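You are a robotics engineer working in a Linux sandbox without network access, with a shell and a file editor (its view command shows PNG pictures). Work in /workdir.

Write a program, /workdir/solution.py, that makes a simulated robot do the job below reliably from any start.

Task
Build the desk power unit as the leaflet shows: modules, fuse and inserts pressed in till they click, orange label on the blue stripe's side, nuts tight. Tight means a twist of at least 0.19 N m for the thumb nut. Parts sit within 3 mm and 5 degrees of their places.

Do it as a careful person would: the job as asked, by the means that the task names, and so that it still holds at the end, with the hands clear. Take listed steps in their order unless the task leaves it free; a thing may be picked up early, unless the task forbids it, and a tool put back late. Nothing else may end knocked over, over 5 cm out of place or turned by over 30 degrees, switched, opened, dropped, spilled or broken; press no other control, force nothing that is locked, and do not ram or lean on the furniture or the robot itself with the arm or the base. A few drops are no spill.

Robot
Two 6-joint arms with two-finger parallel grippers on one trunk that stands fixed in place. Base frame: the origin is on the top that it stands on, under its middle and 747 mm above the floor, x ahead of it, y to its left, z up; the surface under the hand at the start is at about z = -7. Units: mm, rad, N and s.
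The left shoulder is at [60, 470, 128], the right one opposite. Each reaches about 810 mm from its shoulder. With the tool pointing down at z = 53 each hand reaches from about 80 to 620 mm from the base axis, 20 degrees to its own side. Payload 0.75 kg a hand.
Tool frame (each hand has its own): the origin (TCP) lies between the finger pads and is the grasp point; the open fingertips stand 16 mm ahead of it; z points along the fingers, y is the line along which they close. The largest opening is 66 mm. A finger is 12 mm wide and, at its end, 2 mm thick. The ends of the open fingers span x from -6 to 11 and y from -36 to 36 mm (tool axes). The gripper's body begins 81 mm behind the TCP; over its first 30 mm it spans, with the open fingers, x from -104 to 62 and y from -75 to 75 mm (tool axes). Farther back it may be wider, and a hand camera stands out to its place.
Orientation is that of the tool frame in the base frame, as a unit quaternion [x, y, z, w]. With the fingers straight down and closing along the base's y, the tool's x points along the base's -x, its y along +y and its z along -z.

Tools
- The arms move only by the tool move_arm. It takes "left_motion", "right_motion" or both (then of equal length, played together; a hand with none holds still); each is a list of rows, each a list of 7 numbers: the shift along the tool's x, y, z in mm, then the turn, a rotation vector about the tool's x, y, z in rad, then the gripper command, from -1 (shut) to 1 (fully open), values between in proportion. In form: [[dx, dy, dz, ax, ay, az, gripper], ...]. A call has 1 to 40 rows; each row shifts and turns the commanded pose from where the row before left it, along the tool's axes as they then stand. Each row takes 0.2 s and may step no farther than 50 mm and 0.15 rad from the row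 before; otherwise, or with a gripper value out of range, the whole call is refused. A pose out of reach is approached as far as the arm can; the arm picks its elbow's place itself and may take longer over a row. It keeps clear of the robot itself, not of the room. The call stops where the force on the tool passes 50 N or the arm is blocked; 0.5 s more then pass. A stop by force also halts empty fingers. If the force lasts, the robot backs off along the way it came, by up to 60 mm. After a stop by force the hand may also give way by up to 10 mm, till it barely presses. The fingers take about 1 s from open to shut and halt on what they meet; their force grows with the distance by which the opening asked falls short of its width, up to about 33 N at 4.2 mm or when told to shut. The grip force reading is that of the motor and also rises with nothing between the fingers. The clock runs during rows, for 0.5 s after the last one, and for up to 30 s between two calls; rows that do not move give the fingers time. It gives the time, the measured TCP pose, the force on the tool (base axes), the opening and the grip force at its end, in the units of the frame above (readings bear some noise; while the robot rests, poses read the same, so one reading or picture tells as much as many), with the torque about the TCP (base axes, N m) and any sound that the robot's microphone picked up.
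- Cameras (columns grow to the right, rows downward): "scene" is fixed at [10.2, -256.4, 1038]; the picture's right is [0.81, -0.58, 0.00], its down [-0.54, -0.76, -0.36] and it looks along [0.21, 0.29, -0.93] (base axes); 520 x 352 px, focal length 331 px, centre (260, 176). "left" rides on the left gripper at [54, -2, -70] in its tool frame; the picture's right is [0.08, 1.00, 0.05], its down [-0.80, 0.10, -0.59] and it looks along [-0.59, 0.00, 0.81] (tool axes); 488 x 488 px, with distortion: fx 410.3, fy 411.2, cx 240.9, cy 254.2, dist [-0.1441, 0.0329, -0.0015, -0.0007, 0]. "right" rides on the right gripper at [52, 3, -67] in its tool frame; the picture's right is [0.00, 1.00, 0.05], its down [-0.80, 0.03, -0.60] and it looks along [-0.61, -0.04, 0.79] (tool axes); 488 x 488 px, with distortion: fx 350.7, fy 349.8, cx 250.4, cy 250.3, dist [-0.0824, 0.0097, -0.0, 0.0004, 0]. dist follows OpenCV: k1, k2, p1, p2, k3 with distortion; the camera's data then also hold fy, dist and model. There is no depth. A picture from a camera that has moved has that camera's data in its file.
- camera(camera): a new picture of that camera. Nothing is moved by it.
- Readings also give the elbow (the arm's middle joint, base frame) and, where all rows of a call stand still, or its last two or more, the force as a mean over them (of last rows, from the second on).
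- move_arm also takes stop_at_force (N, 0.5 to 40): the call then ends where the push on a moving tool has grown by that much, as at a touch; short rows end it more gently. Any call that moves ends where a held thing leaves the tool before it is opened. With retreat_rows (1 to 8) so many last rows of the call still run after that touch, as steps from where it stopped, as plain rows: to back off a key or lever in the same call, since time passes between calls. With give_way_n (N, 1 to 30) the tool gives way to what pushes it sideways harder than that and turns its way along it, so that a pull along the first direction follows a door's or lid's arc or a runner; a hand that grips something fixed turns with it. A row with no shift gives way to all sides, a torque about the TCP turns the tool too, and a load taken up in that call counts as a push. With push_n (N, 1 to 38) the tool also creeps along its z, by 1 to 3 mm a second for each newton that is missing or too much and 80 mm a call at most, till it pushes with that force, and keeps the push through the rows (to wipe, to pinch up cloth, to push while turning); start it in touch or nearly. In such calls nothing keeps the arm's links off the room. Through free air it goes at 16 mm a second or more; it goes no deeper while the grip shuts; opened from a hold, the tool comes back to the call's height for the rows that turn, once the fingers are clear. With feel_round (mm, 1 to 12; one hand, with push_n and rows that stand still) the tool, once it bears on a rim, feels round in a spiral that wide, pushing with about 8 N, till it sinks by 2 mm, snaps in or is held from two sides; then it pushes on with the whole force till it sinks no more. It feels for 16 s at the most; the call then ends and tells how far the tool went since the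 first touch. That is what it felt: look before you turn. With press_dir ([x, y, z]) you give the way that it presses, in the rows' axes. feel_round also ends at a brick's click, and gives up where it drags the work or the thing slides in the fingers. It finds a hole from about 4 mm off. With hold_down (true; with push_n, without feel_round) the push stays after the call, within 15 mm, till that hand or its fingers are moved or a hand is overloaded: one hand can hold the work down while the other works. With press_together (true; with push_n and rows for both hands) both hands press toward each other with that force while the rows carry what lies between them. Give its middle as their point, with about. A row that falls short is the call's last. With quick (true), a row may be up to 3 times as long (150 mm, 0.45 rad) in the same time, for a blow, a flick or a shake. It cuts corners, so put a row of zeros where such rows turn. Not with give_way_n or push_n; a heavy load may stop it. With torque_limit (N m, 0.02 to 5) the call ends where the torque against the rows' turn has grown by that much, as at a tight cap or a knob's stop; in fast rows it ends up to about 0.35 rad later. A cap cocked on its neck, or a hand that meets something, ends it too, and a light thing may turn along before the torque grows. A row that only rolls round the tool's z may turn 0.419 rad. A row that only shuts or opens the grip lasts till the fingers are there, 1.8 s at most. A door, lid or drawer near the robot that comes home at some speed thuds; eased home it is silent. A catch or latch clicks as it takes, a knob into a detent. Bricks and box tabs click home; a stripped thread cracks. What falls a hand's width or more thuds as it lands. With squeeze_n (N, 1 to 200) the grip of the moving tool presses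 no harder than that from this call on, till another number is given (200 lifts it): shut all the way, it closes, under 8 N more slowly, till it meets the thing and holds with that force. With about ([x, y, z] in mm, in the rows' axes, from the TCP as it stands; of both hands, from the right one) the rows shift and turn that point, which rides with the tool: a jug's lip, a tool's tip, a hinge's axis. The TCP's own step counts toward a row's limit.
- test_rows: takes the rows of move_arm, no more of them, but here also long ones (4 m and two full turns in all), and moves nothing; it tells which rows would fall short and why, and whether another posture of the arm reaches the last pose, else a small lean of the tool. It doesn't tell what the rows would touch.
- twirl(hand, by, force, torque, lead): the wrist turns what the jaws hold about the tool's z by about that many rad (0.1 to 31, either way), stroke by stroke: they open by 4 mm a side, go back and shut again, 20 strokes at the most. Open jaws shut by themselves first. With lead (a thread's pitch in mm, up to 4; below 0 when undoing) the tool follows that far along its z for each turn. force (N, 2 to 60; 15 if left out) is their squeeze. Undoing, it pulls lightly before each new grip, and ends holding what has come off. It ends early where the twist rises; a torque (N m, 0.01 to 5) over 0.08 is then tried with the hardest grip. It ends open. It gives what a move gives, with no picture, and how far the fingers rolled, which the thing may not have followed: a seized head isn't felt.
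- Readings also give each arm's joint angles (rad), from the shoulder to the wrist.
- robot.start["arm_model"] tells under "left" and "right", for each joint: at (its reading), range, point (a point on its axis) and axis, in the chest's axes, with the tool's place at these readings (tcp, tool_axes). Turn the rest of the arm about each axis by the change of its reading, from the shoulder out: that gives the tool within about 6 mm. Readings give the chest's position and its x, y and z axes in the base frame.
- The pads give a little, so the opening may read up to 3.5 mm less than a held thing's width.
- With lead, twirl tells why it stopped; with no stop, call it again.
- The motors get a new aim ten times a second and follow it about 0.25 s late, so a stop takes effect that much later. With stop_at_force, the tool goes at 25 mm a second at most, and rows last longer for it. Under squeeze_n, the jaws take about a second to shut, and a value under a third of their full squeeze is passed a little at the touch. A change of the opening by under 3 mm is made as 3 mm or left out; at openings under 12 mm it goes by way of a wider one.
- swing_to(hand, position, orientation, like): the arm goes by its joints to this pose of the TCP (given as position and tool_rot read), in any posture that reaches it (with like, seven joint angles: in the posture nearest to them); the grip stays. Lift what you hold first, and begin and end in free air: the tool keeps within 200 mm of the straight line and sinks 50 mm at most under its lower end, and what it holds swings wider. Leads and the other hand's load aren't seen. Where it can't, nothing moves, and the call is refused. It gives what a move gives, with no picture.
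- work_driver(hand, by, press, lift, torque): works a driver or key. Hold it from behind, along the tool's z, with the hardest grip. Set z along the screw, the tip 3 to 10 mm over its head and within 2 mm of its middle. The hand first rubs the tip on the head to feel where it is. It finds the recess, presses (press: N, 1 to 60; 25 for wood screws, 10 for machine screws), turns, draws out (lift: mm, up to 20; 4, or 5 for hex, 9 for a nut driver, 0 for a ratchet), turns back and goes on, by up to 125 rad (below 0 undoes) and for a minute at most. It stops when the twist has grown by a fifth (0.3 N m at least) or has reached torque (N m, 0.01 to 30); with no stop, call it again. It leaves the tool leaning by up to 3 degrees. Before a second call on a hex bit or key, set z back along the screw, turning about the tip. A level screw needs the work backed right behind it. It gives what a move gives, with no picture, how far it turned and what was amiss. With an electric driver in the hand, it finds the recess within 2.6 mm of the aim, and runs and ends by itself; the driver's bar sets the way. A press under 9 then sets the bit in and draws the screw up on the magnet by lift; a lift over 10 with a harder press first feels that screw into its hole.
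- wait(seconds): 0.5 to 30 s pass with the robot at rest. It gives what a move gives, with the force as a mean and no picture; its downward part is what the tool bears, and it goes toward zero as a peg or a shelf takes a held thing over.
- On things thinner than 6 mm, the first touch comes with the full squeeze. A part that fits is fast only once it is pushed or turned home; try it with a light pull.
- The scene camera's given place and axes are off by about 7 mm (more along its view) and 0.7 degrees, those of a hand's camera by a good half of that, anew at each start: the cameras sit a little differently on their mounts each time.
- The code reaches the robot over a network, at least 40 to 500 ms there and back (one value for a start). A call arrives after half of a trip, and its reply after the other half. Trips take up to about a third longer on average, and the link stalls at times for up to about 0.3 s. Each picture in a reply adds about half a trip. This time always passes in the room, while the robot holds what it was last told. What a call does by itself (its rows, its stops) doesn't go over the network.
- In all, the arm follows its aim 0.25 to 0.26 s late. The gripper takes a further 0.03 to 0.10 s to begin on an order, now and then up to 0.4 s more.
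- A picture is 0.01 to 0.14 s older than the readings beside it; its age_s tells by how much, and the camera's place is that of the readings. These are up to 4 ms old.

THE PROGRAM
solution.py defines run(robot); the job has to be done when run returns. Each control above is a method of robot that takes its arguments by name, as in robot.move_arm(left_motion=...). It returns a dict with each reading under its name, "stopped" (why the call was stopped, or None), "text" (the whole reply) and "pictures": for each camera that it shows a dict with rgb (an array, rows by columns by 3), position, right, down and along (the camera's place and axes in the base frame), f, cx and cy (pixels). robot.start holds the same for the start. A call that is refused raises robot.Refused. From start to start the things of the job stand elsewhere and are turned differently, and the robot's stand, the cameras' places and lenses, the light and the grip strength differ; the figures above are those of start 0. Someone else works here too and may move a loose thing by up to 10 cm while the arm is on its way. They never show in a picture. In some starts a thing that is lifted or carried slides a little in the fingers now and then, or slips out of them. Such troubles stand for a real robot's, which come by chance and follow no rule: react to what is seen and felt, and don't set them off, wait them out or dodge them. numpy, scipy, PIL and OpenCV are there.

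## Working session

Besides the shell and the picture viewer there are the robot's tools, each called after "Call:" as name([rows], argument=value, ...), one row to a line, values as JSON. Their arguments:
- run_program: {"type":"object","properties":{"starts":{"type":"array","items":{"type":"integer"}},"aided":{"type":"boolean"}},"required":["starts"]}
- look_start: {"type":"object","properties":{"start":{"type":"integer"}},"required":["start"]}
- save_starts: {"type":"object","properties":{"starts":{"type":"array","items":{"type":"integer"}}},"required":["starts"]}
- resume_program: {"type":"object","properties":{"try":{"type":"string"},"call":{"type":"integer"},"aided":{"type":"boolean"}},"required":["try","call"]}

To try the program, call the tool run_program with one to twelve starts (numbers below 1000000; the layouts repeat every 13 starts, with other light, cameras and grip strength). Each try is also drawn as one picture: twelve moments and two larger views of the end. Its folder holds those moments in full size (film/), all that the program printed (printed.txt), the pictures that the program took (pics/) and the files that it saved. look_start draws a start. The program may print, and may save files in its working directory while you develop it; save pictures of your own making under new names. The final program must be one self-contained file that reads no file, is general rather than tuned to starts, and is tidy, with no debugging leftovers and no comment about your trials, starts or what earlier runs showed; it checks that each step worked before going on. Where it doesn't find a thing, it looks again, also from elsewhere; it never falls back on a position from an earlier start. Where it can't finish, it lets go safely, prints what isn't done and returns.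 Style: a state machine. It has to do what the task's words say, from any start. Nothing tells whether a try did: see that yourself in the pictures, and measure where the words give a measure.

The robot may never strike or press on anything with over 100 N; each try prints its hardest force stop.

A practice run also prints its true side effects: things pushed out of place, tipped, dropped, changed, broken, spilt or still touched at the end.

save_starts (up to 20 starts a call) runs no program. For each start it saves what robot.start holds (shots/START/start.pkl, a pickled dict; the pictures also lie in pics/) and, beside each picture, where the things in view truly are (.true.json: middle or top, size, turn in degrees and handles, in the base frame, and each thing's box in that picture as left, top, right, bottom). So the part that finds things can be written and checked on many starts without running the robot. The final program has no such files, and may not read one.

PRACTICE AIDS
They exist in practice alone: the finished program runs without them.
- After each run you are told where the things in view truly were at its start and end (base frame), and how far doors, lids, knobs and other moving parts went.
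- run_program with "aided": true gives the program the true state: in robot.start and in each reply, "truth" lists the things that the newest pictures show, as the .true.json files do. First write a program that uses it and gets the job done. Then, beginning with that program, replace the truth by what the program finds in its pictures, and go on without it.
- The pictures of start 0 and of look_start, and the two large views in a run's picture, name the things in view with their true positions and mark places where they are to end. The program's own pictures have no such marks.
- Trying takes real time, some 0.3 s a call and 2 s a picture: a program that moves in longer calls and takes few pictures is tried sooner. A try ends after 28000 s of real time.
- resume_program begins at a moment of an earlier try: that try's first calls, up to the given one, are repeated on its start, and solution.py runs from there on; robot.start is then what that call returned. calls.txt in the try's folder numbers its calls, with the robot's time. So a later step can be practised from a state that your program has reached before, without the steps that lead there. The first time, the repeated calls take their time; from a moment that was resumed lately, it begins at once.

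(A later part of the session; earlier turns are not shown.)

```bash
cd /workdir && cat src/i_job.py
```

```text
# --------------------------------------------------------------------------------------
# The job: the leaflet's steps, and the state machine that works through them.
# --------------------------------------------------------------------------------------


class Step:
    """A part's way into the trough: it meets its seat at the height mouth over its home and is let go at the height
    loose. A part that clicks is then pressed home with the fingertips, these being press_gap apart."""

    def __init__(self, kind, home, mouth, loose, press_gap=None):
        self.kind, self.home, self.mouth, self.loose, self.press_gap = kind, shift(*home), mouth, loose, press_gap


def bay(number):
    return (number - 2.5) * PITCH


MODULES = SWITCH, FUSE_MODULE, SOCKET, SOCKET, DATA, CHARGER
STEPS = ([Step(kind, (bay(number), 0, RIM - PLATE_FOOT), 29.0, 1.0, 34) for number, kind in enumerate(MODULES)]
         + [Step(INSERT, (bay(4) + x, 3.19, 32.4), 16.9, 4.0, 9) for x in (-10.68, 10.68)]
         + [Step(CARRIER, (bay(1), 0, 31.4), 17.9, 4.0, 7), Step(FRAME, (0, 0, RIM), STUD_TOP - RIM, 0.0)]
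         + [Step(NUT, (x, 0, RIM + FRAME_TOP), 13.0, 4.0) for x in (-STUD_X, STUD_X)])

# Where each hand stands to survey its side of the bench: ahead, aside, and turned inward by so many degrees.
LOOKOUTS = ((320, 120, 30), (380, 120, -30), (440, 180, -60), (200, 180, -60), (200, 0, 120), (440, 180, 180),
            (440, 420, 60), (200, 360, 90), (200, 420, 0), (260, 480, 0))
MOST_SETBACKS = 8
STROKE_END = 2.9
TWIST_WANTED, TWIST_ENOUGH = 0.38, 0.26


class Job:
    """Each state is a method that does its part of the work, checks it, and gives the next state."""

    def __init__(self, robot):
        self.robot, self.belief = robot, Belief()
        self.arms = [Arm(robot, self.belief, name) for name in ("left", "right")]
        self.bench = Bench(self.belief, self.arms)
        self.trough, self.steps = self.bench.trough, list(STEPS)
        self.part = self.leg = self.seat = self.origin = self.last_seen = None
        self.shunned, self.setbacks, self.plans, self.fastenings, self.fast = [], 0, 0, 0, False

    def run(self, state):
        while state:
            note("state", self, state)
            try:
                state = state()
            except (Trouble, self.robot.Refused) as trouble:
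                print(f"Setback: {trouble}.")
                note("say", "TROUBLE", trouble)
                self.setbacks += 1
                state = self.recover if self.setbacks <= MOST_SETBACKS + 3 else None
        for step in self.steps:
            print(f"Not done: the {step.kind.name} is not built in.")

    @property
    def step(self):
        return self.steps[0]

    # ---- States ----

    def survey(self):
        """Looks over the whole bench and finds all that is on it."""
        pictures = [self.look_from(arm, pose) for arm, pose in self.lookouts()]
        scene = self.scene()
        bench = self.bench
        bench.search([thing for thing in bench.missing if thing.kind.length > 200], [scene], witnesses=pictures)
        bench.search(bench.missing, pictures)
        bench.search(bench.missing, pictures, any_lean=True)
        bench.carve_clutter(pictures + [scene])
        if self.trough.base is None:
            raise Trouble("the trough is nowhere to be seen")
        return self.choose

    def choose(self):
        """Takes up the next step, with the part for it that lies nearest."""
        if not self.steps:
            return self.finish
        self.last_seen = place(self.in_trough(self.step.home))
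        self.part = min((thing for thing in self.bench.things if thing.kind is self.step.kind),
                        key=lambda thing: np.inf if thing.base is None else norm(place(thing.pose) - self.last_seen))
        self.shunned, self.setbacks, self.plans = [], 0, 0
        return self.plan

    def hunt(self):
        """Looks for the part round where it was seen last, and then farther and farther off."""
        views = sorted(self.lookouts(), key=lambda view: norm((apply(view[1], (-110, 0, 0)) - self.last_seen)[:2]))
        for some in (views[:2], views[2:5], views[5:11], views[11:]):
            pictures = [self.look_from(*view) for view in sorted(some, key=lambda view: view[0].name)]
            self.bench.search([self.part], pictures, any_lean=True)
            if self.part.base is not None:
                return self.plan
        self.setbacks += MOST_SETBACKS // 2
        raise Trouble(f"the {self.part.kind.name} is nowhere to be seen")

    def plan(self):
        """Picks the hand and the grasp, and where that hand is to take the part."""
        if self.part.base is None:
            return self.hunt
        self.plans += 1
        seats = [self.step.home @ turn(Z * spin) for spin in np.arange(0, 2 * np.pi - 0.01, self.step.kind.period)]
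        self.leg = Leg(self.arms, self.bench, self.part, [self.in_trough(seat) for seat in seats], self.shunned)
        note("leg", self)
        if self.leg.cost >= NO_WAY or self.plans > 4 * MOST_SETBACKS:
            self.lose_part()
            raise Trouble(f"there is no way to fetch the {self.part.kind.name}")
        self.seat = None if self.leg.stop else seats[self.leg.seat]
        return self.inspect

    def inspect(self):
        """Sees from above whether the part still lies as the plan has it."""
        part, hold, arm = self.part, self.leg.hold, self.leg.hold.arm
        planned, self.last_seen = part.pose, place(part.pose)
        tool = planned @ hold.grasp
        pitch, cloud = np.arcsin(tool[2, 0]), around(tool, self.bench.cloud())
        views = [shift(z=50) @ tool @ turn(Y * -pitch * share) @ shift(20, 0, -40) for share in (1, 0.6, 0.3, 0)]
        arm.set_gap(hold.opening)
        self.shunned.append(tool)
        self.go(arm, min(views, key=lambda view: pose_cost(arm, shift(z=-30) @ view, hold.opening, cloud)))
        self.shunned.pop()
        self.bench.search([part], [arm.snap()], any_lean=True)
        return self.pick if self.lies_as(planned) else self.plan

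    def pick(self):
        """Grips the part and lifts it a little."""
        part, hold, arm = self.part, self.leg.hold, self.leg.hold.arm
        planned = part.pose
        self.shunned.append(planned @ hold.grasp)
        self.glide(arm, shift(z=6) @ planned @ hold.grasp @ shift(z=-18))
        fit = part.recognise(arm.snap(), self.bench.things)
        if not (fit and fit.good and self.lies_as(planned)):
            self.shunned.pop()
            arm.glide(shift(z=30) @ arm.pose)
            return self.plan
        arm.settle(part.pose @ hold.grasp @ shift(z=-20), within=2.5, tries=2)
        self.glide(arm, part.pose @ hold.grasp, pace=5)
        arm.settle(part.pose @ hold.grasp, within=0.8, tries=2)
        arm.set_gap(0, squeeze_n=200)
        note("say", "gap", arm.gap, hold.width, unnudge(inv(part.pose @ hold.grasp) @ arm.pose))
        if not hold.width - (4 if hold.square else 9) < arm.gap < hold.width + 3:
            raise Trouble(f"the fingers did not close on the {part.kind.name} as they should")
        self.origin = place(part.base)[:2], yaw_of(part.base), part.lean, part.spin
        part.ride(arm, hold.grasp)
        arm.load = part
        self.glide(arm, shift(z=22) @ arm.pose, pace=10)
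        if not part.track(arm.snap(), self.bench.things) and self.seat is not None:
            raise Trouble(f"the {part.kind.name} sits badly in the fingers")
        self.shunned.pop()
        return self.relay if self.seat is None else self.bring

    def relay(self):
        """Sets the part down where it can be gripped anew."""
        self.set_down(self.leg.hold.arm, *self.leg.stop)
        return self.plan

    def bring(self):
        """Carries the part to just over its seat."""
        arm, mouth = self.leg.hold.arm, self.step.mouth
        self.go(arm, self.aim(mouth + 30))
        if not self.trough.track(arm.snap(), self.bench.things):
            self.find_trough()
            self.go(arm, self.aim(mouth + 30))
        if self.step.kind is FRAME:
            helper = self.other(arm)
            end = np.sign(apply(inv(self.trough.pose), helper.shoulder)[0])
            lookout = shift(end * STUD_X, 0, STUD_TOP + 85) @ turn(Z * np.pi * (end < 0)) @ turn(Y * 30 * DEG)
            helper.set_gap(FULL_GAP)
            self.go(helper, self.in_trough(lookout) @ DOWN, alone=False)
        self.glide(arm, self.aim(mouth + 12), pace=8)
        return self.enter

    def enter(self):
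        """Lines the part up by sight, lowers it into its seat, feeling for that if need be, and lets go."""
        arm, step, long = self.leg.hold.arm, self.step, self.step.kind is FRAME
        hover = step.mouth + (5 if long else 3)
        for one in self.arms:
            one.clicked = False
        for _ in range(5):
            self.watch()
            self.glide(arm, self.aim(hover), pace=2)
            for _ in range(2):
                self.watch()
                arm.settle(self.aim(hover), place(inv(arm.pose) @ self.part.pose), within=0.7 if long else 0.45,
                           radius=max(35, step.kind.length / 2))
            arm.glide(shift(z=step.mouth - 6 - self.height()) @ arm.pose, pace=1.2)
            if long:
                self.watch()
            note("height", self, "down")
            if self.height() > step.mouth - 2.5:
                arm.play([arm.reading] * 3, push_n=5, feel_round=3, press_dir=(-arm.pose[2, :3]).tolist())
                self.watch()
                note("height", self, "felt")
            for _ in range(2):
                if step.loose + 2 < self.height() < step.mouth - 2.5:
                    arm.glide(self.aim(step.loose), pace=3)
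                    self.watch()
                    note("height", self, "in")
            if self.height() < step.loose + 0.35 * (step.mouth - step.loose):
                self.part.sit(self.trough, sized(self.seat @ shift(z=self.height()), self.belief.size))
                self.let_go(arm)
                self.fastenings, self.fast = 0, long
                return self.check
            arm.glide(shift(z=step.mouth + 8 - self.height()) @ arm.pose, pace=3)
        raise Trouble(f"the {step.kind.name} does not go into its seat")

    def check(self):
        """Looks whether the part is in its seat, and whether it is home and fast there."""
        part, step = self.part, self.step
        arm, spot = self.best_hand(step.home @ shift(z=step.kind.top), FULL_GAP)
        arm.set_gap(max(arm.gap, 45))
        for distance in (25, 50):
            self.go(arm, self.touching(spot) @ shift(z=-distance))
            picture = arm.snap()
            part.sit(self.trough, sized(self.seat @ shift(z=self.height() / 2), self.belief.size))
            if self.trough.track(picture, self.bench.things) and part.track(picture, self.bench.things):
                break
        else:
            self.lose_part()
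            raise Trouble(f"the {step.kind.name} does not show in its seat")
        note("height", self, "check")
        self.fast |= bool(step.press_gap) and any(arm.clicked for arm in self.arms)
        if self.fast and self.height() < 2:
            self.bench.things.remove(part)
            self.trough.shape = self.trough.shape.joined(part.shape, place(step.home))
            self.steps.pop(0)
            return self.choose
        self.fastenings += 1
        if self.fastenings > 3:
            raise Trouble(f"the {step.kind.name} does not go home")
        return self.tighten if step.kind is NUT else self.press

    def press(self):
        """Presses the part down with the fingertips, harder and harder, till it clicks."""
        step = self.step
        gap = (step.press_gap or 49) * self.belief.size
        arm, spot = self.best_hand(step.home @ shift(z=min(step.kind.top, PLATE_TOP)), gap)
        arm.set_gap(gap)
        above = shift(z=max(self.height(), 0) + 5) @ self.touching(spot)
        self.go(arm, shift(z=8) @ above)
        self.trough.track(arm.snap(), self.bench.things)
        above = shift(z=max(self.height(), 0) + 5) @ self.touching(spot)
        self.glide(arm, above, pace=4)
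        arm.settle(above, TIP, within=0.8)
        arm.glide(self.touching(spot), pace=2, rest=3)
        heard, strain = self.fast, 0
        for force in (10, 8, 8, 7, 6, 6, 5, 5) if step.press_gap else (8,):
            if arm.force[2] > 41 or arm.reply["stopped"] or heard and arm.force[2] > 15:
                break
            heard = arm.clicked
            strain += arm.push_down(min(force, 44 - arm.force[2], 4 if heard else force))
            note("say", "  push", arm.force, arm.clicked, arm.reply["stopped"])
        if not arm.reply["stopped"]:
            arm.follow([arm.joints - strain], pace=10)
        arm.glide(shift(z=20) @ arm.pose, pace=10)
        return self.check

    def tighten(self):
        """Runs the nut down and twists it tight, while the other hand holds the unit down at its far end."""
        far_end = shift(-self.step.home[0, 3], 0, RIM + FRAME_TOP)
        arm = min(self.arms, key=lambda arm: norm(place(self.part.pose) - arm.shoulder)
                  - norm(place(self.in_trough(far_end)) - arm.shoulder))
        self.go(arm, shift(z=60) @ self.on_nut(arm, -STROKE_END, PAD))
        helper = self.hold_down(self.other(arm), far_end)
        peaks = []
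        for _ in range(14):
            self.grip_nut(arm, -STROKE_END, PAD * (0.4, 1, 1), squeeze=18)
            if not arm.roll_to(STROKE_END, pace=0.3, torque_limit=0.11):
                peaks.append(self.twist_nut(arm))
                self.fast = peaks[-1] > TWIST_WANTED or sum(peak > TWIST_ENOUGH for peak in peaks) > 1
                if self.fast:
                    break
        self.let_go(arm)
        helper.glide(shift(z=60) @ helper.pose, pace=10)
        return self.check

    def recover(self):
        """Frees the hands after a setback, and goes on from what the pictures then show."""
        for arm in self.arms:
            if arm.load and arm.gap < 3:
                arm.load = None
                self.lose_part()
            if arm.load:
                arm.glide(shift(z=35) @ arm.pose, pace=6)
                self.set_down(arm, *self.origin)
            elif arm.pose[2, 3] < 120:
                self.let_go(arm)
        if self.setbacks > MOST_SETBACKS:
            return self.finish
        if not self.part:
            return self.survey
        self.find_trough()
        return self.check if self.part.holder else self.plan

    def finish(self):
        for arm in self.arms:
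            self.go(arm, arm.park, alone=False)
            arm.set_gap(FULL_GAP)

    # ---- Moving ----

    def other(self, arm):
        return self.arms[arm is self.arms[0]]

    def go(self, arm, pose, alone=True):
        """Takes a hand to a pose by a clear way; unless told otherwise, the other hand gets out of the way first."""
        other = self.other(arm)
        if alone and norm(place(other.pose) - place(other.park)) > 60:
            self.go(other, other.park, alone=False)
        hand = apply(other.pose, lattice((-104, -20, 62), (-70, 0, 70), (-200, -140, -85)).reshape(-1, 3))
        for path in route(arm, pose, np.vstack([self.bench.cloud(arm.load), hand])):
            if not arm.follow(path):
                raise Trouble(f"the {arm.name} arm was stopped: {arm.reply['stopped']}")
        if norm(place(arm.pose) - place(pose)) > 12:
            self.glide(arm, pose)

    def glide(self, arm, pose, pace=20):
        if not arm.glide(pose, pace) or norm(place(arm.pose) - place(pose)) > 15:
            raise Trouble(f"the {arm.name} hand did not get where it was sent")

    def let_go(self, arm):
        arm.load = None
        arm.set_gap(max(arm.gap + 13, 20), squeeze_n=200)
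        arm.glide(shift(z=12) @ arm.pose @ shift(z=-25), pace=10)

    def set_down(self, arm, spot, yaw, lean, spin):
        part = arm.load
        rest = upright((*spot, self.belief.table), yaw) @ sized(part.kind.face(lean, spin), self.belief.size)
        self.go(arm, shift(z=22) @ rest @ inv(part.pose) @ arm.pose)
        part.track(arm.snap(), self.bench.things)
        arm.glide(shift(z=-1.5) @ rest @ inv(part.pose) @ arm.pose, pace=4)
        part.rest(spot, yaw, lean, spin)
        self.let_go(arm)

    def best_hand(self, spot, gap, arms=None):
        """The arm that can best set its fingertips on this spot of the unit, and the spot turned to suit it."""
        def cost(arm, turned):
            tool = self.touching(turned)
            return pose_cost(arm, tool, gap, cloud) + abs(arm.inverse(tool) - arm.joints).sum() / 12

        cloud = self.bench.cloud(self.trough, self.part)
        spots = [spot @ turn(Z * spin) @ turn(Y * pitch * DEG) for spin in (0, np.pi) for pitch in (0, -10, 10, -20, 20)]
        return min(itertools.product(arms or self.arms, spots), key=lambda choice: cost(*choice))

    def hold_down(self, arm, spot):
        """Sets the fingertips down on the frame, to both sides of a stud."""
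        gap = 41 * self.belief.size
        _, spot = self.best_hand(spot, gap, [arm])
        arm.set_gap(gap)
        self.go(arm, shift(z=45) @ self.touching(spot), alone=False)
        for height, pace in ((22, 10), (0, 3)):
            self.trough.track(arm.snap(), self.bench.things)
            self.glide(arm, shift(z=height) @ self.touching(spot), pace)
        arm.push_down(8)
        return arm

    def on_nut(self, arm, roll, point):
        """The upright pose in which this point of the tool is in the nut's head and the wrist is rolled so far."""
        head = shift(*apply(self.part.pose, Z * (NUT.head + 0.5) * self.belief.size)) @ DOWN
        return head @ turn(Z * (roll - arm.side * (arm.inverse(head) + arm.angles - arm.joints)[5])) @ shift(*-point)

    def grip_nut(self, arm, roll, point, squeeze):
        """Takes a new grip on the nut; gives the twist that the wrist shows when it turns freely."""
        arm.set_gap(38 * self.belief.size)
        arm.roll_to(roll - 0.05)
        arm.roll(0.05)
        idle = arm.twist
        self.part.sit(self.trough, sized(self.seat @ shift(z=self.height()), self.belief.size))
        for _ in range(4):
            picture = arm.snap()
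            if not (self.trough.track(picture, self.bench.things) and self.part.track(picture, self.bench.things)):
                raise Trouble("the thumb nut does not show on its stud")
            goal = self.on_nut(arm, roll, point)
            above = arm.pose[2, 3] - goal[2, 3]
            if above < 4:
                break
            self.glide(arm, shift(z=18 * (above > 25)) @ goal, pace=6)
        arm.settle(goal, point, within=0.8)
        arm.set_gap(0, squeeze_n=squeeze)
        note("height", self, "gripped %.1f" % arm.gap)
        if abs(arm.gap - 24.3 * self.belief.size) > 3:
            raise Trouble("the fingers missed the thumb nut")
        return max(idle, 0)

    def twist_nut(self, arm):
        """Turns the nut on slowly with the hardest grip; gives the most twist that it bore."""
        idle, peak = self.grip_nut(arm, min(arm.side * arm.angles[5], STROKE_END - 0.8), PAD, squeeze=200), 0
        for _ in range(14):
            arm.roll(0.04, pace=0.03)
            peak = max(peak, arm.twist - idle)
            note("say", "  twist %.2f %.2f" % (arm.twist, idle), arm.gap)
            if peak > TWIST_WANTED:
                break
        return peak

    # ---- Seeing ----

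    def lookouts(self):
        return [(arm, upright((ahead, -arm.side * aside, 240), arm.side * turned * DEG) @ DOWN)
                for arm in self.arms for ahead, aside, turned in LOOKOUTS]

    def look_from(self, arm, pose):
        self.go(arm, pose)
        arm.set_gap(FULL_GAP)
        return arm.snap(keep=True)

    def scene(self):
        for arm in sorted(self.arms, key=lambda arm: -norm(place(arm.pose) - place(arm.park)))[:1]:
            self.go(arm, arm.park)
        return overview(self.robot, self.belief)

    def find_trough(self):
        self.bench.search([self.trough], [self.scene()])
        if self.trough.base is None:
            self.bench.search([self.trough], [self.look_from(arm, pose) for arm, pose in self.lookouts()
                                              if not arm.load and abs(pose[1, 3]) < 150])
        if self.trough.base is None:
            raise Trouble("the trough is nowhere to be seen")

    def watch(self):
        """Sees where the held part and the trough now are, with each hand that is near them."""
        for arm in self.arms if self.step.kind is FRAME else [self.part.holder]:
            picture = arm.snap()
            for thing in (self.part, self.trough):
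                if not thing.track(picture, self.bench.things):
                    raise Trouble(f"the {thing.kind.name} does not show where it should")

    def lose_part(self):
        self.last_seen = place(self.part.pose)
        self.part.base = self.part.holder = None

    def lies_as(self, planned):
        if self.part.base is None:
            return False
        change = unnudge(inv(planned) @ self.part.pose)
        return norm(change[:3]) < 20 and norm(change[3:]) < 14 * DEG

    def in_trough(self, local):
        return self.trough.pose @ sized(local, self.belief.size)

    def touching(self, spot):
        """The tool's pose with its fingertips on a spot of the unit."""
        return self.in_trough(spot) @ DOWN @ shift(*-TIP)

    def aim(self, height):
        """The tool's pose that holds the part so high over its home."""
        return self.in_trough(self.seat @ shift(z=height)) @ inv(self.part.pose) @ self.part.holder.pose

    def height(self):
        """How high the part is over its home; for the frame, its higher end."""
        ends = np.outer((-1, 1), X) * STUD_X * self.belief.size * (self.step.kind is FRAME)
        return apply(inv(self.in_trough(self.seat)) @ self.part.pose, ends)[:, 2].max() / self.belief.size


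def run(robot):
    job = Job(robot)
    job.run(job.survey)
```

```bash
cd /workdir && cat hooks.py build.py ed.py o.sh mont.py crop.py dev.py util.py fake.py
```

```text
# dev: logging, pictures and checkpoints for the built program
import sys,time,pickle,io,os,copyreg,numpy as np,cv2
from ex import Log
np.set_printoptions(precision=1,suppress=True,linewidth=200);cv2.setNumThreads(1)
G=None;F=None;R=None;LAST=[None,[]];STATE=[''];T0=time.process_time()
def say(*a): print(*a,file=F)
def six(P): return G['unnudge'](P)*[1,1,1,57.3,57.3,57.3]
def draw(pic,items,k=2):
    im=cv2.resize(np.clip(pic.rgb*245/np.percentile(pic.rgb[::4,::4],99.5),0,255).astype(np.uint8)[:,:,::-1],None,fx=k,fy=k,interpolation=cv2.INTER_CUBIC)
    for i,f in enumerate(items):
        for u in pic.project(G['apply'](f.view,f.trace.points)): cv2.circle(im,tuple((((u+.5)*k-.5)*16).astype(int)),16,[(0,255,0),(255,0,255)][i%2],-1,cv2.LINE_AA,4)
    cv2.imwrite('f%04d.jpg'%R.count,im,[1,80])
def fit(o,pic,f,extra=''):
    if LAST[0] is not pic: LAST[:]=pic,[]
    if f: LAST[1].append(f)
    draw(pic,LAST[1]);say('   #%d'%R.count,o.kind.name[:9],f and 'q%.2f c%.2f x%.1f n%d'%(f.quality,f.colouring,np.linalg.norm(f.x),f.count),extra,'' if f and f.good else 'BAD')
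def votes(v): return {k:round(float(x),1) for k,x in v.items()} if len(v)>1 else ''
def note(tag,*a):
    if tag=='say': say(*a)
    elif tag=='state':
        j,s=a;STATE[0]=s.__name__;say('== %s %s call %d t%.0f cpu%.0f'%(s.__name__,j.steps[0].kind.name if j.steps else '',R.count,max(x.reply['time'] for x in j.arms),time.process_time()-T0))
        if s.__name__ in('choose','plan','bring','enter','tighten','recover','hunt','check'): save(j,s.__name__)
    elif tag=='fit': fit(*a)
    elif tag=='recognise':
        a[0].last_fit=a[1:]
        if STATE[0]=='pick': fit(*a,votes(a[0].votes))
    elif tag=='identify':
        o,out,pics=a;out=sorted(out,key=lambda x:-x[0])
        say('   id',o.kind.name,*['%.2f'%w+('' if v['base'] is None else '@%d,%d y%d l%d %s'%(*v['base'][:2,3],G['yaw_of'](v['base'])*57.3,v['lean'],votes(v['votes']) if i==0 else '')) for i,(w,_,_,v) in enumerate(out[:3])],sep=' | ')
        if STATE[0]!='survey':
            v=[x[3] for x in out if 'last_fit' in x[3]];fit(o,*v[0]['last_fit']) if v else draw(pics[0],[])
    elif tag=='leg':
        j=a[0];l=j.leg;t=j.part.pose@l.hold.grasp;say('  leg',l.hold.arm.name,'pitch %.0f cost %.1f'%(np.arcsin(t[2,0])*57.3,l.cost),t[:3,3],'sq' if l.hold.square else '',l.seat,l.stop or '')
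    elif tag=='height':
        j=a[0];say(' ',a[1],'h%.1f'%j.height(),six(G['inv'](j.in_trough(j.seat))@j.part.pose),[x.name for x in j.arms if x.clicked] or '')
class P(pickle.Pickler):
    def persistent_id(s,o):
        if o is R: return('robot',)
        if isinstance(o,G['Kind']): return('kind',o.name)
        if isinstance(o,G['Step']): return('step',G['STEPS'].index(o))
        if isinstance(o,(G['Picture'],G['Fit'])): return('none',)
        if isinstance(o,type) and G.get(o.__name__) is o and o.__module__==G['__name__']: return('class',o.__name__)
class U(pickle.Unpickler):
    def persistent_load(s,p):
        return {'robot':lambda:R,'none':lambda:None,'class':lambda:G[p[1]],'step':lambda:G['STEPS'][p[1]],'kind':lambda:[k for k in G.values() if isinstance(k,G['Kind']) and k.name==p[1]][0]}[p[0]]()
def save(j,state):
    if j.leg: vars(j.leg).update(holds=None,grasps=None,cloud=None,stop_costs=None,stops=None,seat_costs=None)
    P(open('state%d_%s.pkl'%(R.count,state),'wb')).dump(j)
class Loud(Log):
    def put(s,n,k,r):
        Log.put(s,n,k,r)
        if r.get('stopped') or r.get('heard') or 'short' in r.get('text',''): say('   !',s.count+1,r.get('stopped') or '',r.get('heard') or '',[l for l in r['text'].splitlines() if 'short' in l] or '')
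def main(g,robot,resume=None):
    global G,F,R
    G=g;F=open('out.txt','w',buffering=1);R=Loud(robot)
    try:
        if resume:
            n,state=os.path.basename(resume)[5:-4].split('_');R.count=int(n);j=U(open('/workdir/runs/'+resume,'rb')).load()
            for a in j.arms: a.read(robot.start)
        else: j=G['Job'](R);state='survey'
        j.run(getattr(j,state));say('END left',len(j.steps),'cpu %.0f'%(time.process_time()-T0))
    except Exception:
        import traceback;say(traceback.format_exc());raise
# build.py final | dev [RUN/stateN_x.pkl]
import glob,sys,re
s='\n\n'.join(open(f).read() for f in sorted(glob.glob('/workdir/src/*.py')))
if sys.argv[1]=='final': s=''.join(l for l in s.splitlines(True) if not l.strip().startswith('note('))
else: s+='''

import sys; sys.path.insert(0,'/workdir')
import hooks
note=hooks.note
def run(robot): hooks.main(globals(),robot,%r)
'''%(sys.argv[2] if len(sys.argv)>2 else None)
open('/workdir/solution.py','w').write(s)
def sub(f,a,b,n=1):
    f=f if '.' in f else __import__('glob').glob('/workdir/src/%s_*.py'%f)[0]
    s=open(f).read();assert a in s,(f,a);open(f,'w').write(s.replace(a,b,n))
def between(f,a,z,b):
    "replace from a up to (not including) z; z None = to the end"
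    f=f if '.' in f else __import__('glob').glob('/workdir/src/%s_*.py'%f)[0]
    s=open(f).read();i=s.index(a);j=s.index(z,i+1) if z else len(s);open(f,'w').write(s[:i]+b+s[j:])
cat $(ls -d /workdir/runs/${1}* | tail -1)/out.txt | sed 's/  */ /g; s/\[ /[/g; s/ \]/]/g'
import sys,cv2,numpy as np
def mont(files,out,cols=3,scale=1,rot=True,gain=True):
    ims=[]
    for f in files:
        im=cv2.imread(f) if isinstance(f,str) else f
        if rot and im.shape[0]==im.shape[1]: im=im[::-1,::-1].copy()
        if gain: im=np.clip(im.astype(float)*245/np.percentile(im,99.5),0,255).astype(np.uint8)
        im=cv2.resize(im,None,fx=scale,fy=scale,interpolation=cv2.INTER_CUBIC if scale>1 else cv2.INTER_AREA)
        if isinstance(f,str): cv2.putText(im,f.split('/')[-1][:-4],(3,14),0,.5,(0,255,255),1)
        ims.append(im)
    h=max(i.shape[0] for i in ims);w=max(i.shape[1] for i in ims)
    ims=[cv2.copyMakeBorder(i,0,h-i.shape[0],0,w-i.shape[1],0) for i in ims]
    while len(ims)%cols: ims.append(ims[0]*0)
    cv2.imwrite(out,np.vstack([np.hstack(ims[i:i+cols]) for i in range(0,len(ims),cols)]))
if __name__=='__main__':
    mont(sys.argv[3:],'v/m.png',int(sys.argv[1]),float(sys.argv[2]))
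# crop.py COLS SIZE(px of 488) OUT files : centre crops around the finger tips
import sys,cv2
from mont import mont
ims=[]
for f in sys.argv[4:]:
    im=cv2.imread(f);k=im.shape[0]/488;r=int(int(sys.argv[2])*k/2);u,v=int(248*k),int(215*k)
    im=cv2.resize(im[v-r:v+r,u-r:u+r],(int(sys.argv[3]),)*2,interpolation=cv2.INTER_CUBIC)[::-1,::-1].copy();cv2.putText(im,f.split('/')[-1][:-4],(3,14),0,.5,(0,255,255),1);ims.append(im)
mont(ims,'v/m.png',int(sys.argv[1]),1,rot=False)
# dev: load the src modules into one namespace
import glob as _g,sys as _s
_s.path.insert(0,'/workdir')
for _f in sorted(_g.glob('/workdir/src/*.py')): exec(compile(open(_f).read(),_f,'exec'),globals())
def note(*a): pass
from ex import load
from mont import mont
import util,pickle,time
np.set_printoptions(precision=2,suppress=True,linewidth=170)
def draw(pic,items,k=2,crop=None,im=None):
    g=np.clip(pic.rgb*245/np.percentile(pic.rgb,99.5),0,255).astype(np.uint8)[:,:,::-1]
    im=cv2.resize(g,None,fx=k,fy=k,interpolation=cv2.INTER_CUBIC);P=[]
    for i,(sh,view) in enumerate(items):
        t=Trace(pic,sh,view,spacing=4);P.append(t.pixels)
        for u in t.pixels: cv2.circle(im,tuple((((u+.5)*k-.5)*16).astype(int)),14,[(0,255,0),(255,0,255),(0,255,255),(255,255,0)][i%4],-1,cv2.LINE_AA,4)
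    if crop and len(P[0]):
        c=np.clip((P[0].mean(0)*k).astype(int),crop*k//2,np.array(im.shape[1::-1])-crop*k//2).astype(int);r=int(crop*k//2)
        im=im[c[1]-r:c[1]+r,c[0]-r:c[0]+r]
    return im
def tool(r,h):
    T=np.eye(4);T[:3,:3]=Rotation.from_quat(r[h+'_tool_rot']).as_matrix();T[:3,3]=r[h+'_position'];return T
def dimfit(make,d,dsig,obs,rounds=4,reach=4):
    """obs: list of [pic, viewfn(x), x, priorfn]; joint fit of dims d and per-picture x"""
    d=np.array(d,float);d0=d.copy();dsig=np.array(dsig,float)
    for it in range(rounds):
        sh=make(d);shs=[make(d+e) for e in np.eye(len(d))*1e-3]
        H=np.diag(1/dsig**2);g=(d0-d)/dsig**2;Q=[]
        blur=max(.8,reach/2*.6**it)
        for o in obs:
            pic,vf,x,pr=o[:4]
            v=vf(x);t=Trace(pic,sh,v,spacing=4).search(int(max(3,blur*2.5)));eye=place(inv(v))
            if len(t.points)<5: continue
            def mv(s):
                e=s.edges_from(eye)[t.index];P=e[:,:3]+(e[:,3:6]-e[:,:3])*t.part[:,None]
                return ((pic.project(apply(v,P))-t.pixels)*t.across).sum(1)
            Jd=np.stack([mv(s)/1e-3 for s in shs],1)
            m,Jx=jacobian(lambda y:t.moved(vf(y)),x);p,Jp=jacobian(pr,x)
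            r,w=t.pull(m,blur)
            A=Jx.T@(w[:,None]*Jx)+Jp.T@Jp;B=Jx.T@(w[:,None]*Jd);a=Jx.T@(w*r)-Jp.T@p
            H+=Jd.T@(w[:,None]*Jd)-B.T@np.linalg.solve(A,B);g+=Jd.T@(w*r)-B.T@np.linalg.solve(A,a)
            Q.append((o,A,B,a,t.support(v).mean()))
        s=np.linalg.solve(H,g);d+=s
        for o,A,B,a,_ in Q: o[2]=o[2]+np.linalg.solve(A,a-B@s)
    print('dims',d,'\n  +-',np.sqrt(np.diag(inv(H))),'q %.2f'%np.mean([q[-1] for q in Q]))
    return d
def plot(series,w=500,h=330,title=''):
    im=np.full((h,w,3),255,np.uint8);A=np.vstack([np.c_[x,y] for x,y in series]);lo,hi=A.min(0),A.max(0);hi=np.maximum(hi,lo+1e-6)
    f=lambda P:np.c_[35+(P[:,0]-lo[0])/(hi[0]-lo[0])*(w-45),h-20-(P[:,1]-lo[1])/(hi[1]-lo[1])*(h-35)].astype(np.int32)
    for t in np.linspace(0,1,5):
        v=lo+(hi-lo)*t;u=f(v[None])[0];cv2.line(im,(35,u[1]),(w,u[1]),(220,)*3);cv2.putText(im,'%.2f'%v[1],(0,u[1]),0,.35,0);cv2.putText(im,'%.1f'%v[0],(u[0]-15,h-5),0,.35,0)
    for i,(x,y) in enumerate(series):
        c=[(200,0,0),(0,0,220),(0,150,0),(200,0,200),(0,140,200),(0,0,0)][i%6];P=f(np.c_[x,y]);cv2.polylines(im,[P],False,c,1,cv2.LINE_AA)
        for u in P: cv2.circle(im,tuple(u),2,c,-1)
    cv2.putText(im,title,(40,12),0,.45,0);return im
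KIND={k.name:k for k in list(globals().values()) if isinstance(k,Kind)}
def tpose(t):
    T=upright(t['centre'],t['yaw']*DEG)
    if t['name']=='socket trough': T=T@shift(4.5)
    if t['tilt']>60: T=T@turn(Y*t['tilt']*DEG*(-1 if t['name'][0]=='n' else 1))
    return T@shift(z=-t['size'][2]/2)
def trest(t):
    k=KIND[t['name']];c=np.array(t['centre']);yaw=t['yaw']*DEG;lean=min(k.leans,key=lambda l:abs(l-t['tilt']))
    if k is TROUGH: c=apply(upright(c,yaw),(4.5,0,0))
    if k is CARRIER: yaw+=np.pi
    if k in(HOLDER,LEAFLET): yaw-=np.pi/2
    return c,yaw,k.face(lean)
class Replay:
    def __init__(s,d): s.L=load(d);s.start=s.L[0][2]
    def camera(s,camera): return s.now
    def truth(s):
        out=[]
        for n,k,r in s.L:
            for t in r.get('truth',[]):
                if not any(o['name']==t['name'] and np.allclose(o['centre'],t['centre'],atol=6) for o in out): out.append(t)
        return out
    def pictures(s,B,arms):
        for n,k,r in s.L:
            if n=='note': s.note=k
            elif n=='camera':
                s.now=r;yield overview(s,B) if k['camera']=='scene' else arms[k['camera']].snap(True)
            else:
                for a in arms.values():
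                    if a.name+'_motion' in k or k.get('hand')==a.name: a.read(r)
def survey(n):
    R=Replay(_g.glob('/workdir/runs/02[34]_start%d'%n)[0]);B=Belief();A={h:Arm(R,B,h) for h in('left','right')}
    return B,A,list(R.pictures(B,A)),R.truth()
import json,pickle,numpy as np,cv2
def truth(s):
    out=[]
    for c in('scene','left','right'):
        for t in json.load(open(f'/workdir/shots/{s}/pics/000_{c}.true.json'))['things']:
            if not any(o['name']==t['name'] and np.allclose(o['centre'],t['centre'],atol=3) for o in out): out.append(t)
    return out
def start(s): return pickle.load(open(f'/workdir/shots/{s}/start.pkl','rb'))
def proj(p,X):
    X=np.asarray(X,float)
    R=np.array([p['right'],p['down'],p['along']])
    c=(X-np.array(p['position']))@R.T
    x,y=c[...,0]/c[...,2],c[...,1]/c[...,2]
    d=p.get('dist')
    if d is not None:
        r=x*x+y*y;k=1+d[0]*r+d[1]*r*r
        x,y=x*k+2*d[2]*x*y+d[3]*(r+2*x*x),y*k+d[2]*(r+2*y*y)+2*d[3]*x*y
    return np.stack([x*p['f']+p['cx'],y*p.get('fy',p['f'])+p['cy']],-1)
# dev: kinematic stand-in with blind vision for smoke tests:  python fake.py START(13..24)
import sys,os,numpy as np,dev,hooks
from dev import util,tool,nudge,place,norm,Rotation
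n=int(sys.argv[1]);T=dev.survey(n)[3] if n>12 else util.truth(n)
g={'__name__':'sol'};exec(compile(open('/workdir/solution.py').read(),'solution.py','exec'),g)
class Fake:
    Refused=type('Refused',(Exception,),{})
    def __init__(s,n): s.start=util.start(n);s.r=dict(s.start);s.r['pictures']={};s.r['stopped']=None;s.T={h:tool(s.start,h) for h in('left','right')}
    def camera(s,camera): return {'pictures':{camera:s.start['pictures'][camera]}}
    def move_arm(s,**k):
        st=hooks.STATE[0];s.r['heard']='snap' if st=='press' else None;s.r['stopped']='torque' if 'torque_limit' in k else None
        for h in s.T:
            for row in k.get(h+'_motion',[]):
                assert norm(np.array(row[:3]))<=50 and(norm(np.array(row[3:6]))<=.15 or norm(np.array(row[:5]))<1e-6 and abs(row[5])<.419),row
                s.T[h]=s.T[h]@nudge(np.array(row[:6]));s.r[h+'_finger_gap']=33+33*row[6] if row[6]>-1 else 24.3 if st=='tighten' else J[0].leg.hold.width;s.r['time']+=.2
            s.r[h+'_position']=place(s.T[h]);s.r[h+'_tool_rot']=Rotation.from_matrix(s.T[h][:3,:3]).as_quat();s.r[h+'_ft_torque']=[0,0,.5*(s.r[h+'_finger_gap']<26)]
        s.r['time']+=.8;return dict(s.r)
J=[];init=g['Job'].__init__
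def i2(s,r): init(s,r);J.append(s);s.belief.x[1]=[t for t in T if t['name']=='cover frame'][0]['size'][0]/338
g['Job'].__init__=i2;g['DEAD_BAND']*=0
def search(s,things,*a,**k):
    for o in things:
        if o.base is None:
            t=[t for t in T if t['name']==o.kind.name][0];T.remove(t);c,y,_=dev.trest(t)
            if t['name']=='leaflet': s.belief.x[2]=t['size'][0]/425;c=c+19*np.array([np.cos(y),np.sin(y),0])
            o.rest(c,y,o.kind.leans[0])
g['Bench'].search=search;g['Bench'].carve_clutter=lambda s,p:0;g['Thing'].track=lambda *a:True
g['Thing'].recognise=lambda *a:type('F',(),{'good':True});hooks.save=lambda *a:0;hooks.Log.put=lambda *a:0
d='/tmp/fake_start%d'%n;os.makedirs(d,exist_ok=True);os.chdir(d)
g['run'](Fake(n))
```

```bash
cd /workdir && python build.py dev && cat ex.py | head -40; df -h /workdir | tail -1
```

```text
# exploration helpers
import pickle,time
from kin import *
class Log:
    def __init__(s,robot): s.r=robot;s.start=robot.start;s.Refused=robot.Refused;s.f=open('log.pkl','wb');s.count=0;s.put('start',{},robot.start)
    def put(s,n,k,r):
        import cv2
        r=dict(r);r['pictures']={c:{**p,'rgb':cv2.imencode('.png',p['rgb'])[1]} for c,p in r.get('pictures',{}).items()}
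        pickle.dump((n,k,r),s.f);s.f.flush()
    def note(s,*a): pickle.dump(('note',a,{}),s.f)
    def __getattr__(s,n):
        def f(**k):
            r=getattr(s.r,n)(**k);s.put(n,k,r);s.count+=1;return r
        return f
def load(d):
    import cv2
    out=[];f=open(d+'/log.pkl','rb')
    while True:
        try: x=pickle.load(f)
        except Exception: return out
        for p in x[2].get('pictures',{}).values(): p['rgb']=cv2.imdecode(p['rgb'],1)
        out.append(x)
class Arm:
    def __init__(s,robot,h):
        s.robot=robot;s.h=h;s.r=robot.start;s.cmd=pose(s.r,h);s.g=1
    def play(s,poses,g=None,**k):
        if g is not None: s.g=g
        rows=[];p,R=s.cmd
        for q,Q in poses:
            rows.append([float(x) for x in [*(R.T@(q-p)),*Rot.from_matrix(R.T@Q).as_rotvec(),s.g]]);p,R=q,Q
        for i in range(0,len(rows),40):
            s.r=s.robot.move_arm(**{s.h+'_motion':rows[i:i+40]},**k)
            if s.r['stopped']: print('STOP',s.r['stopped']);break
        s.cmd=(p,R);s.robot.note('cmd',s.h,p,R)
        return s.r
    def line(s,p1,R1=None,g=None,step=30,astep=.13,rest=0,**k):
        p0,R0=s.cmd;p1=np.array(p1,float)
        if R1 is None: R1=R0
        rv=Rot.from_matrix(R0.T@R1).as_rotvec()
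        n=int(max(1,np.ceil(np.linalg.norm(p1-p0)/step),np.ceil(np.linalg.norm(rv)/astep)))
/dev/vda        252G  2.1G   80G   3% /
```

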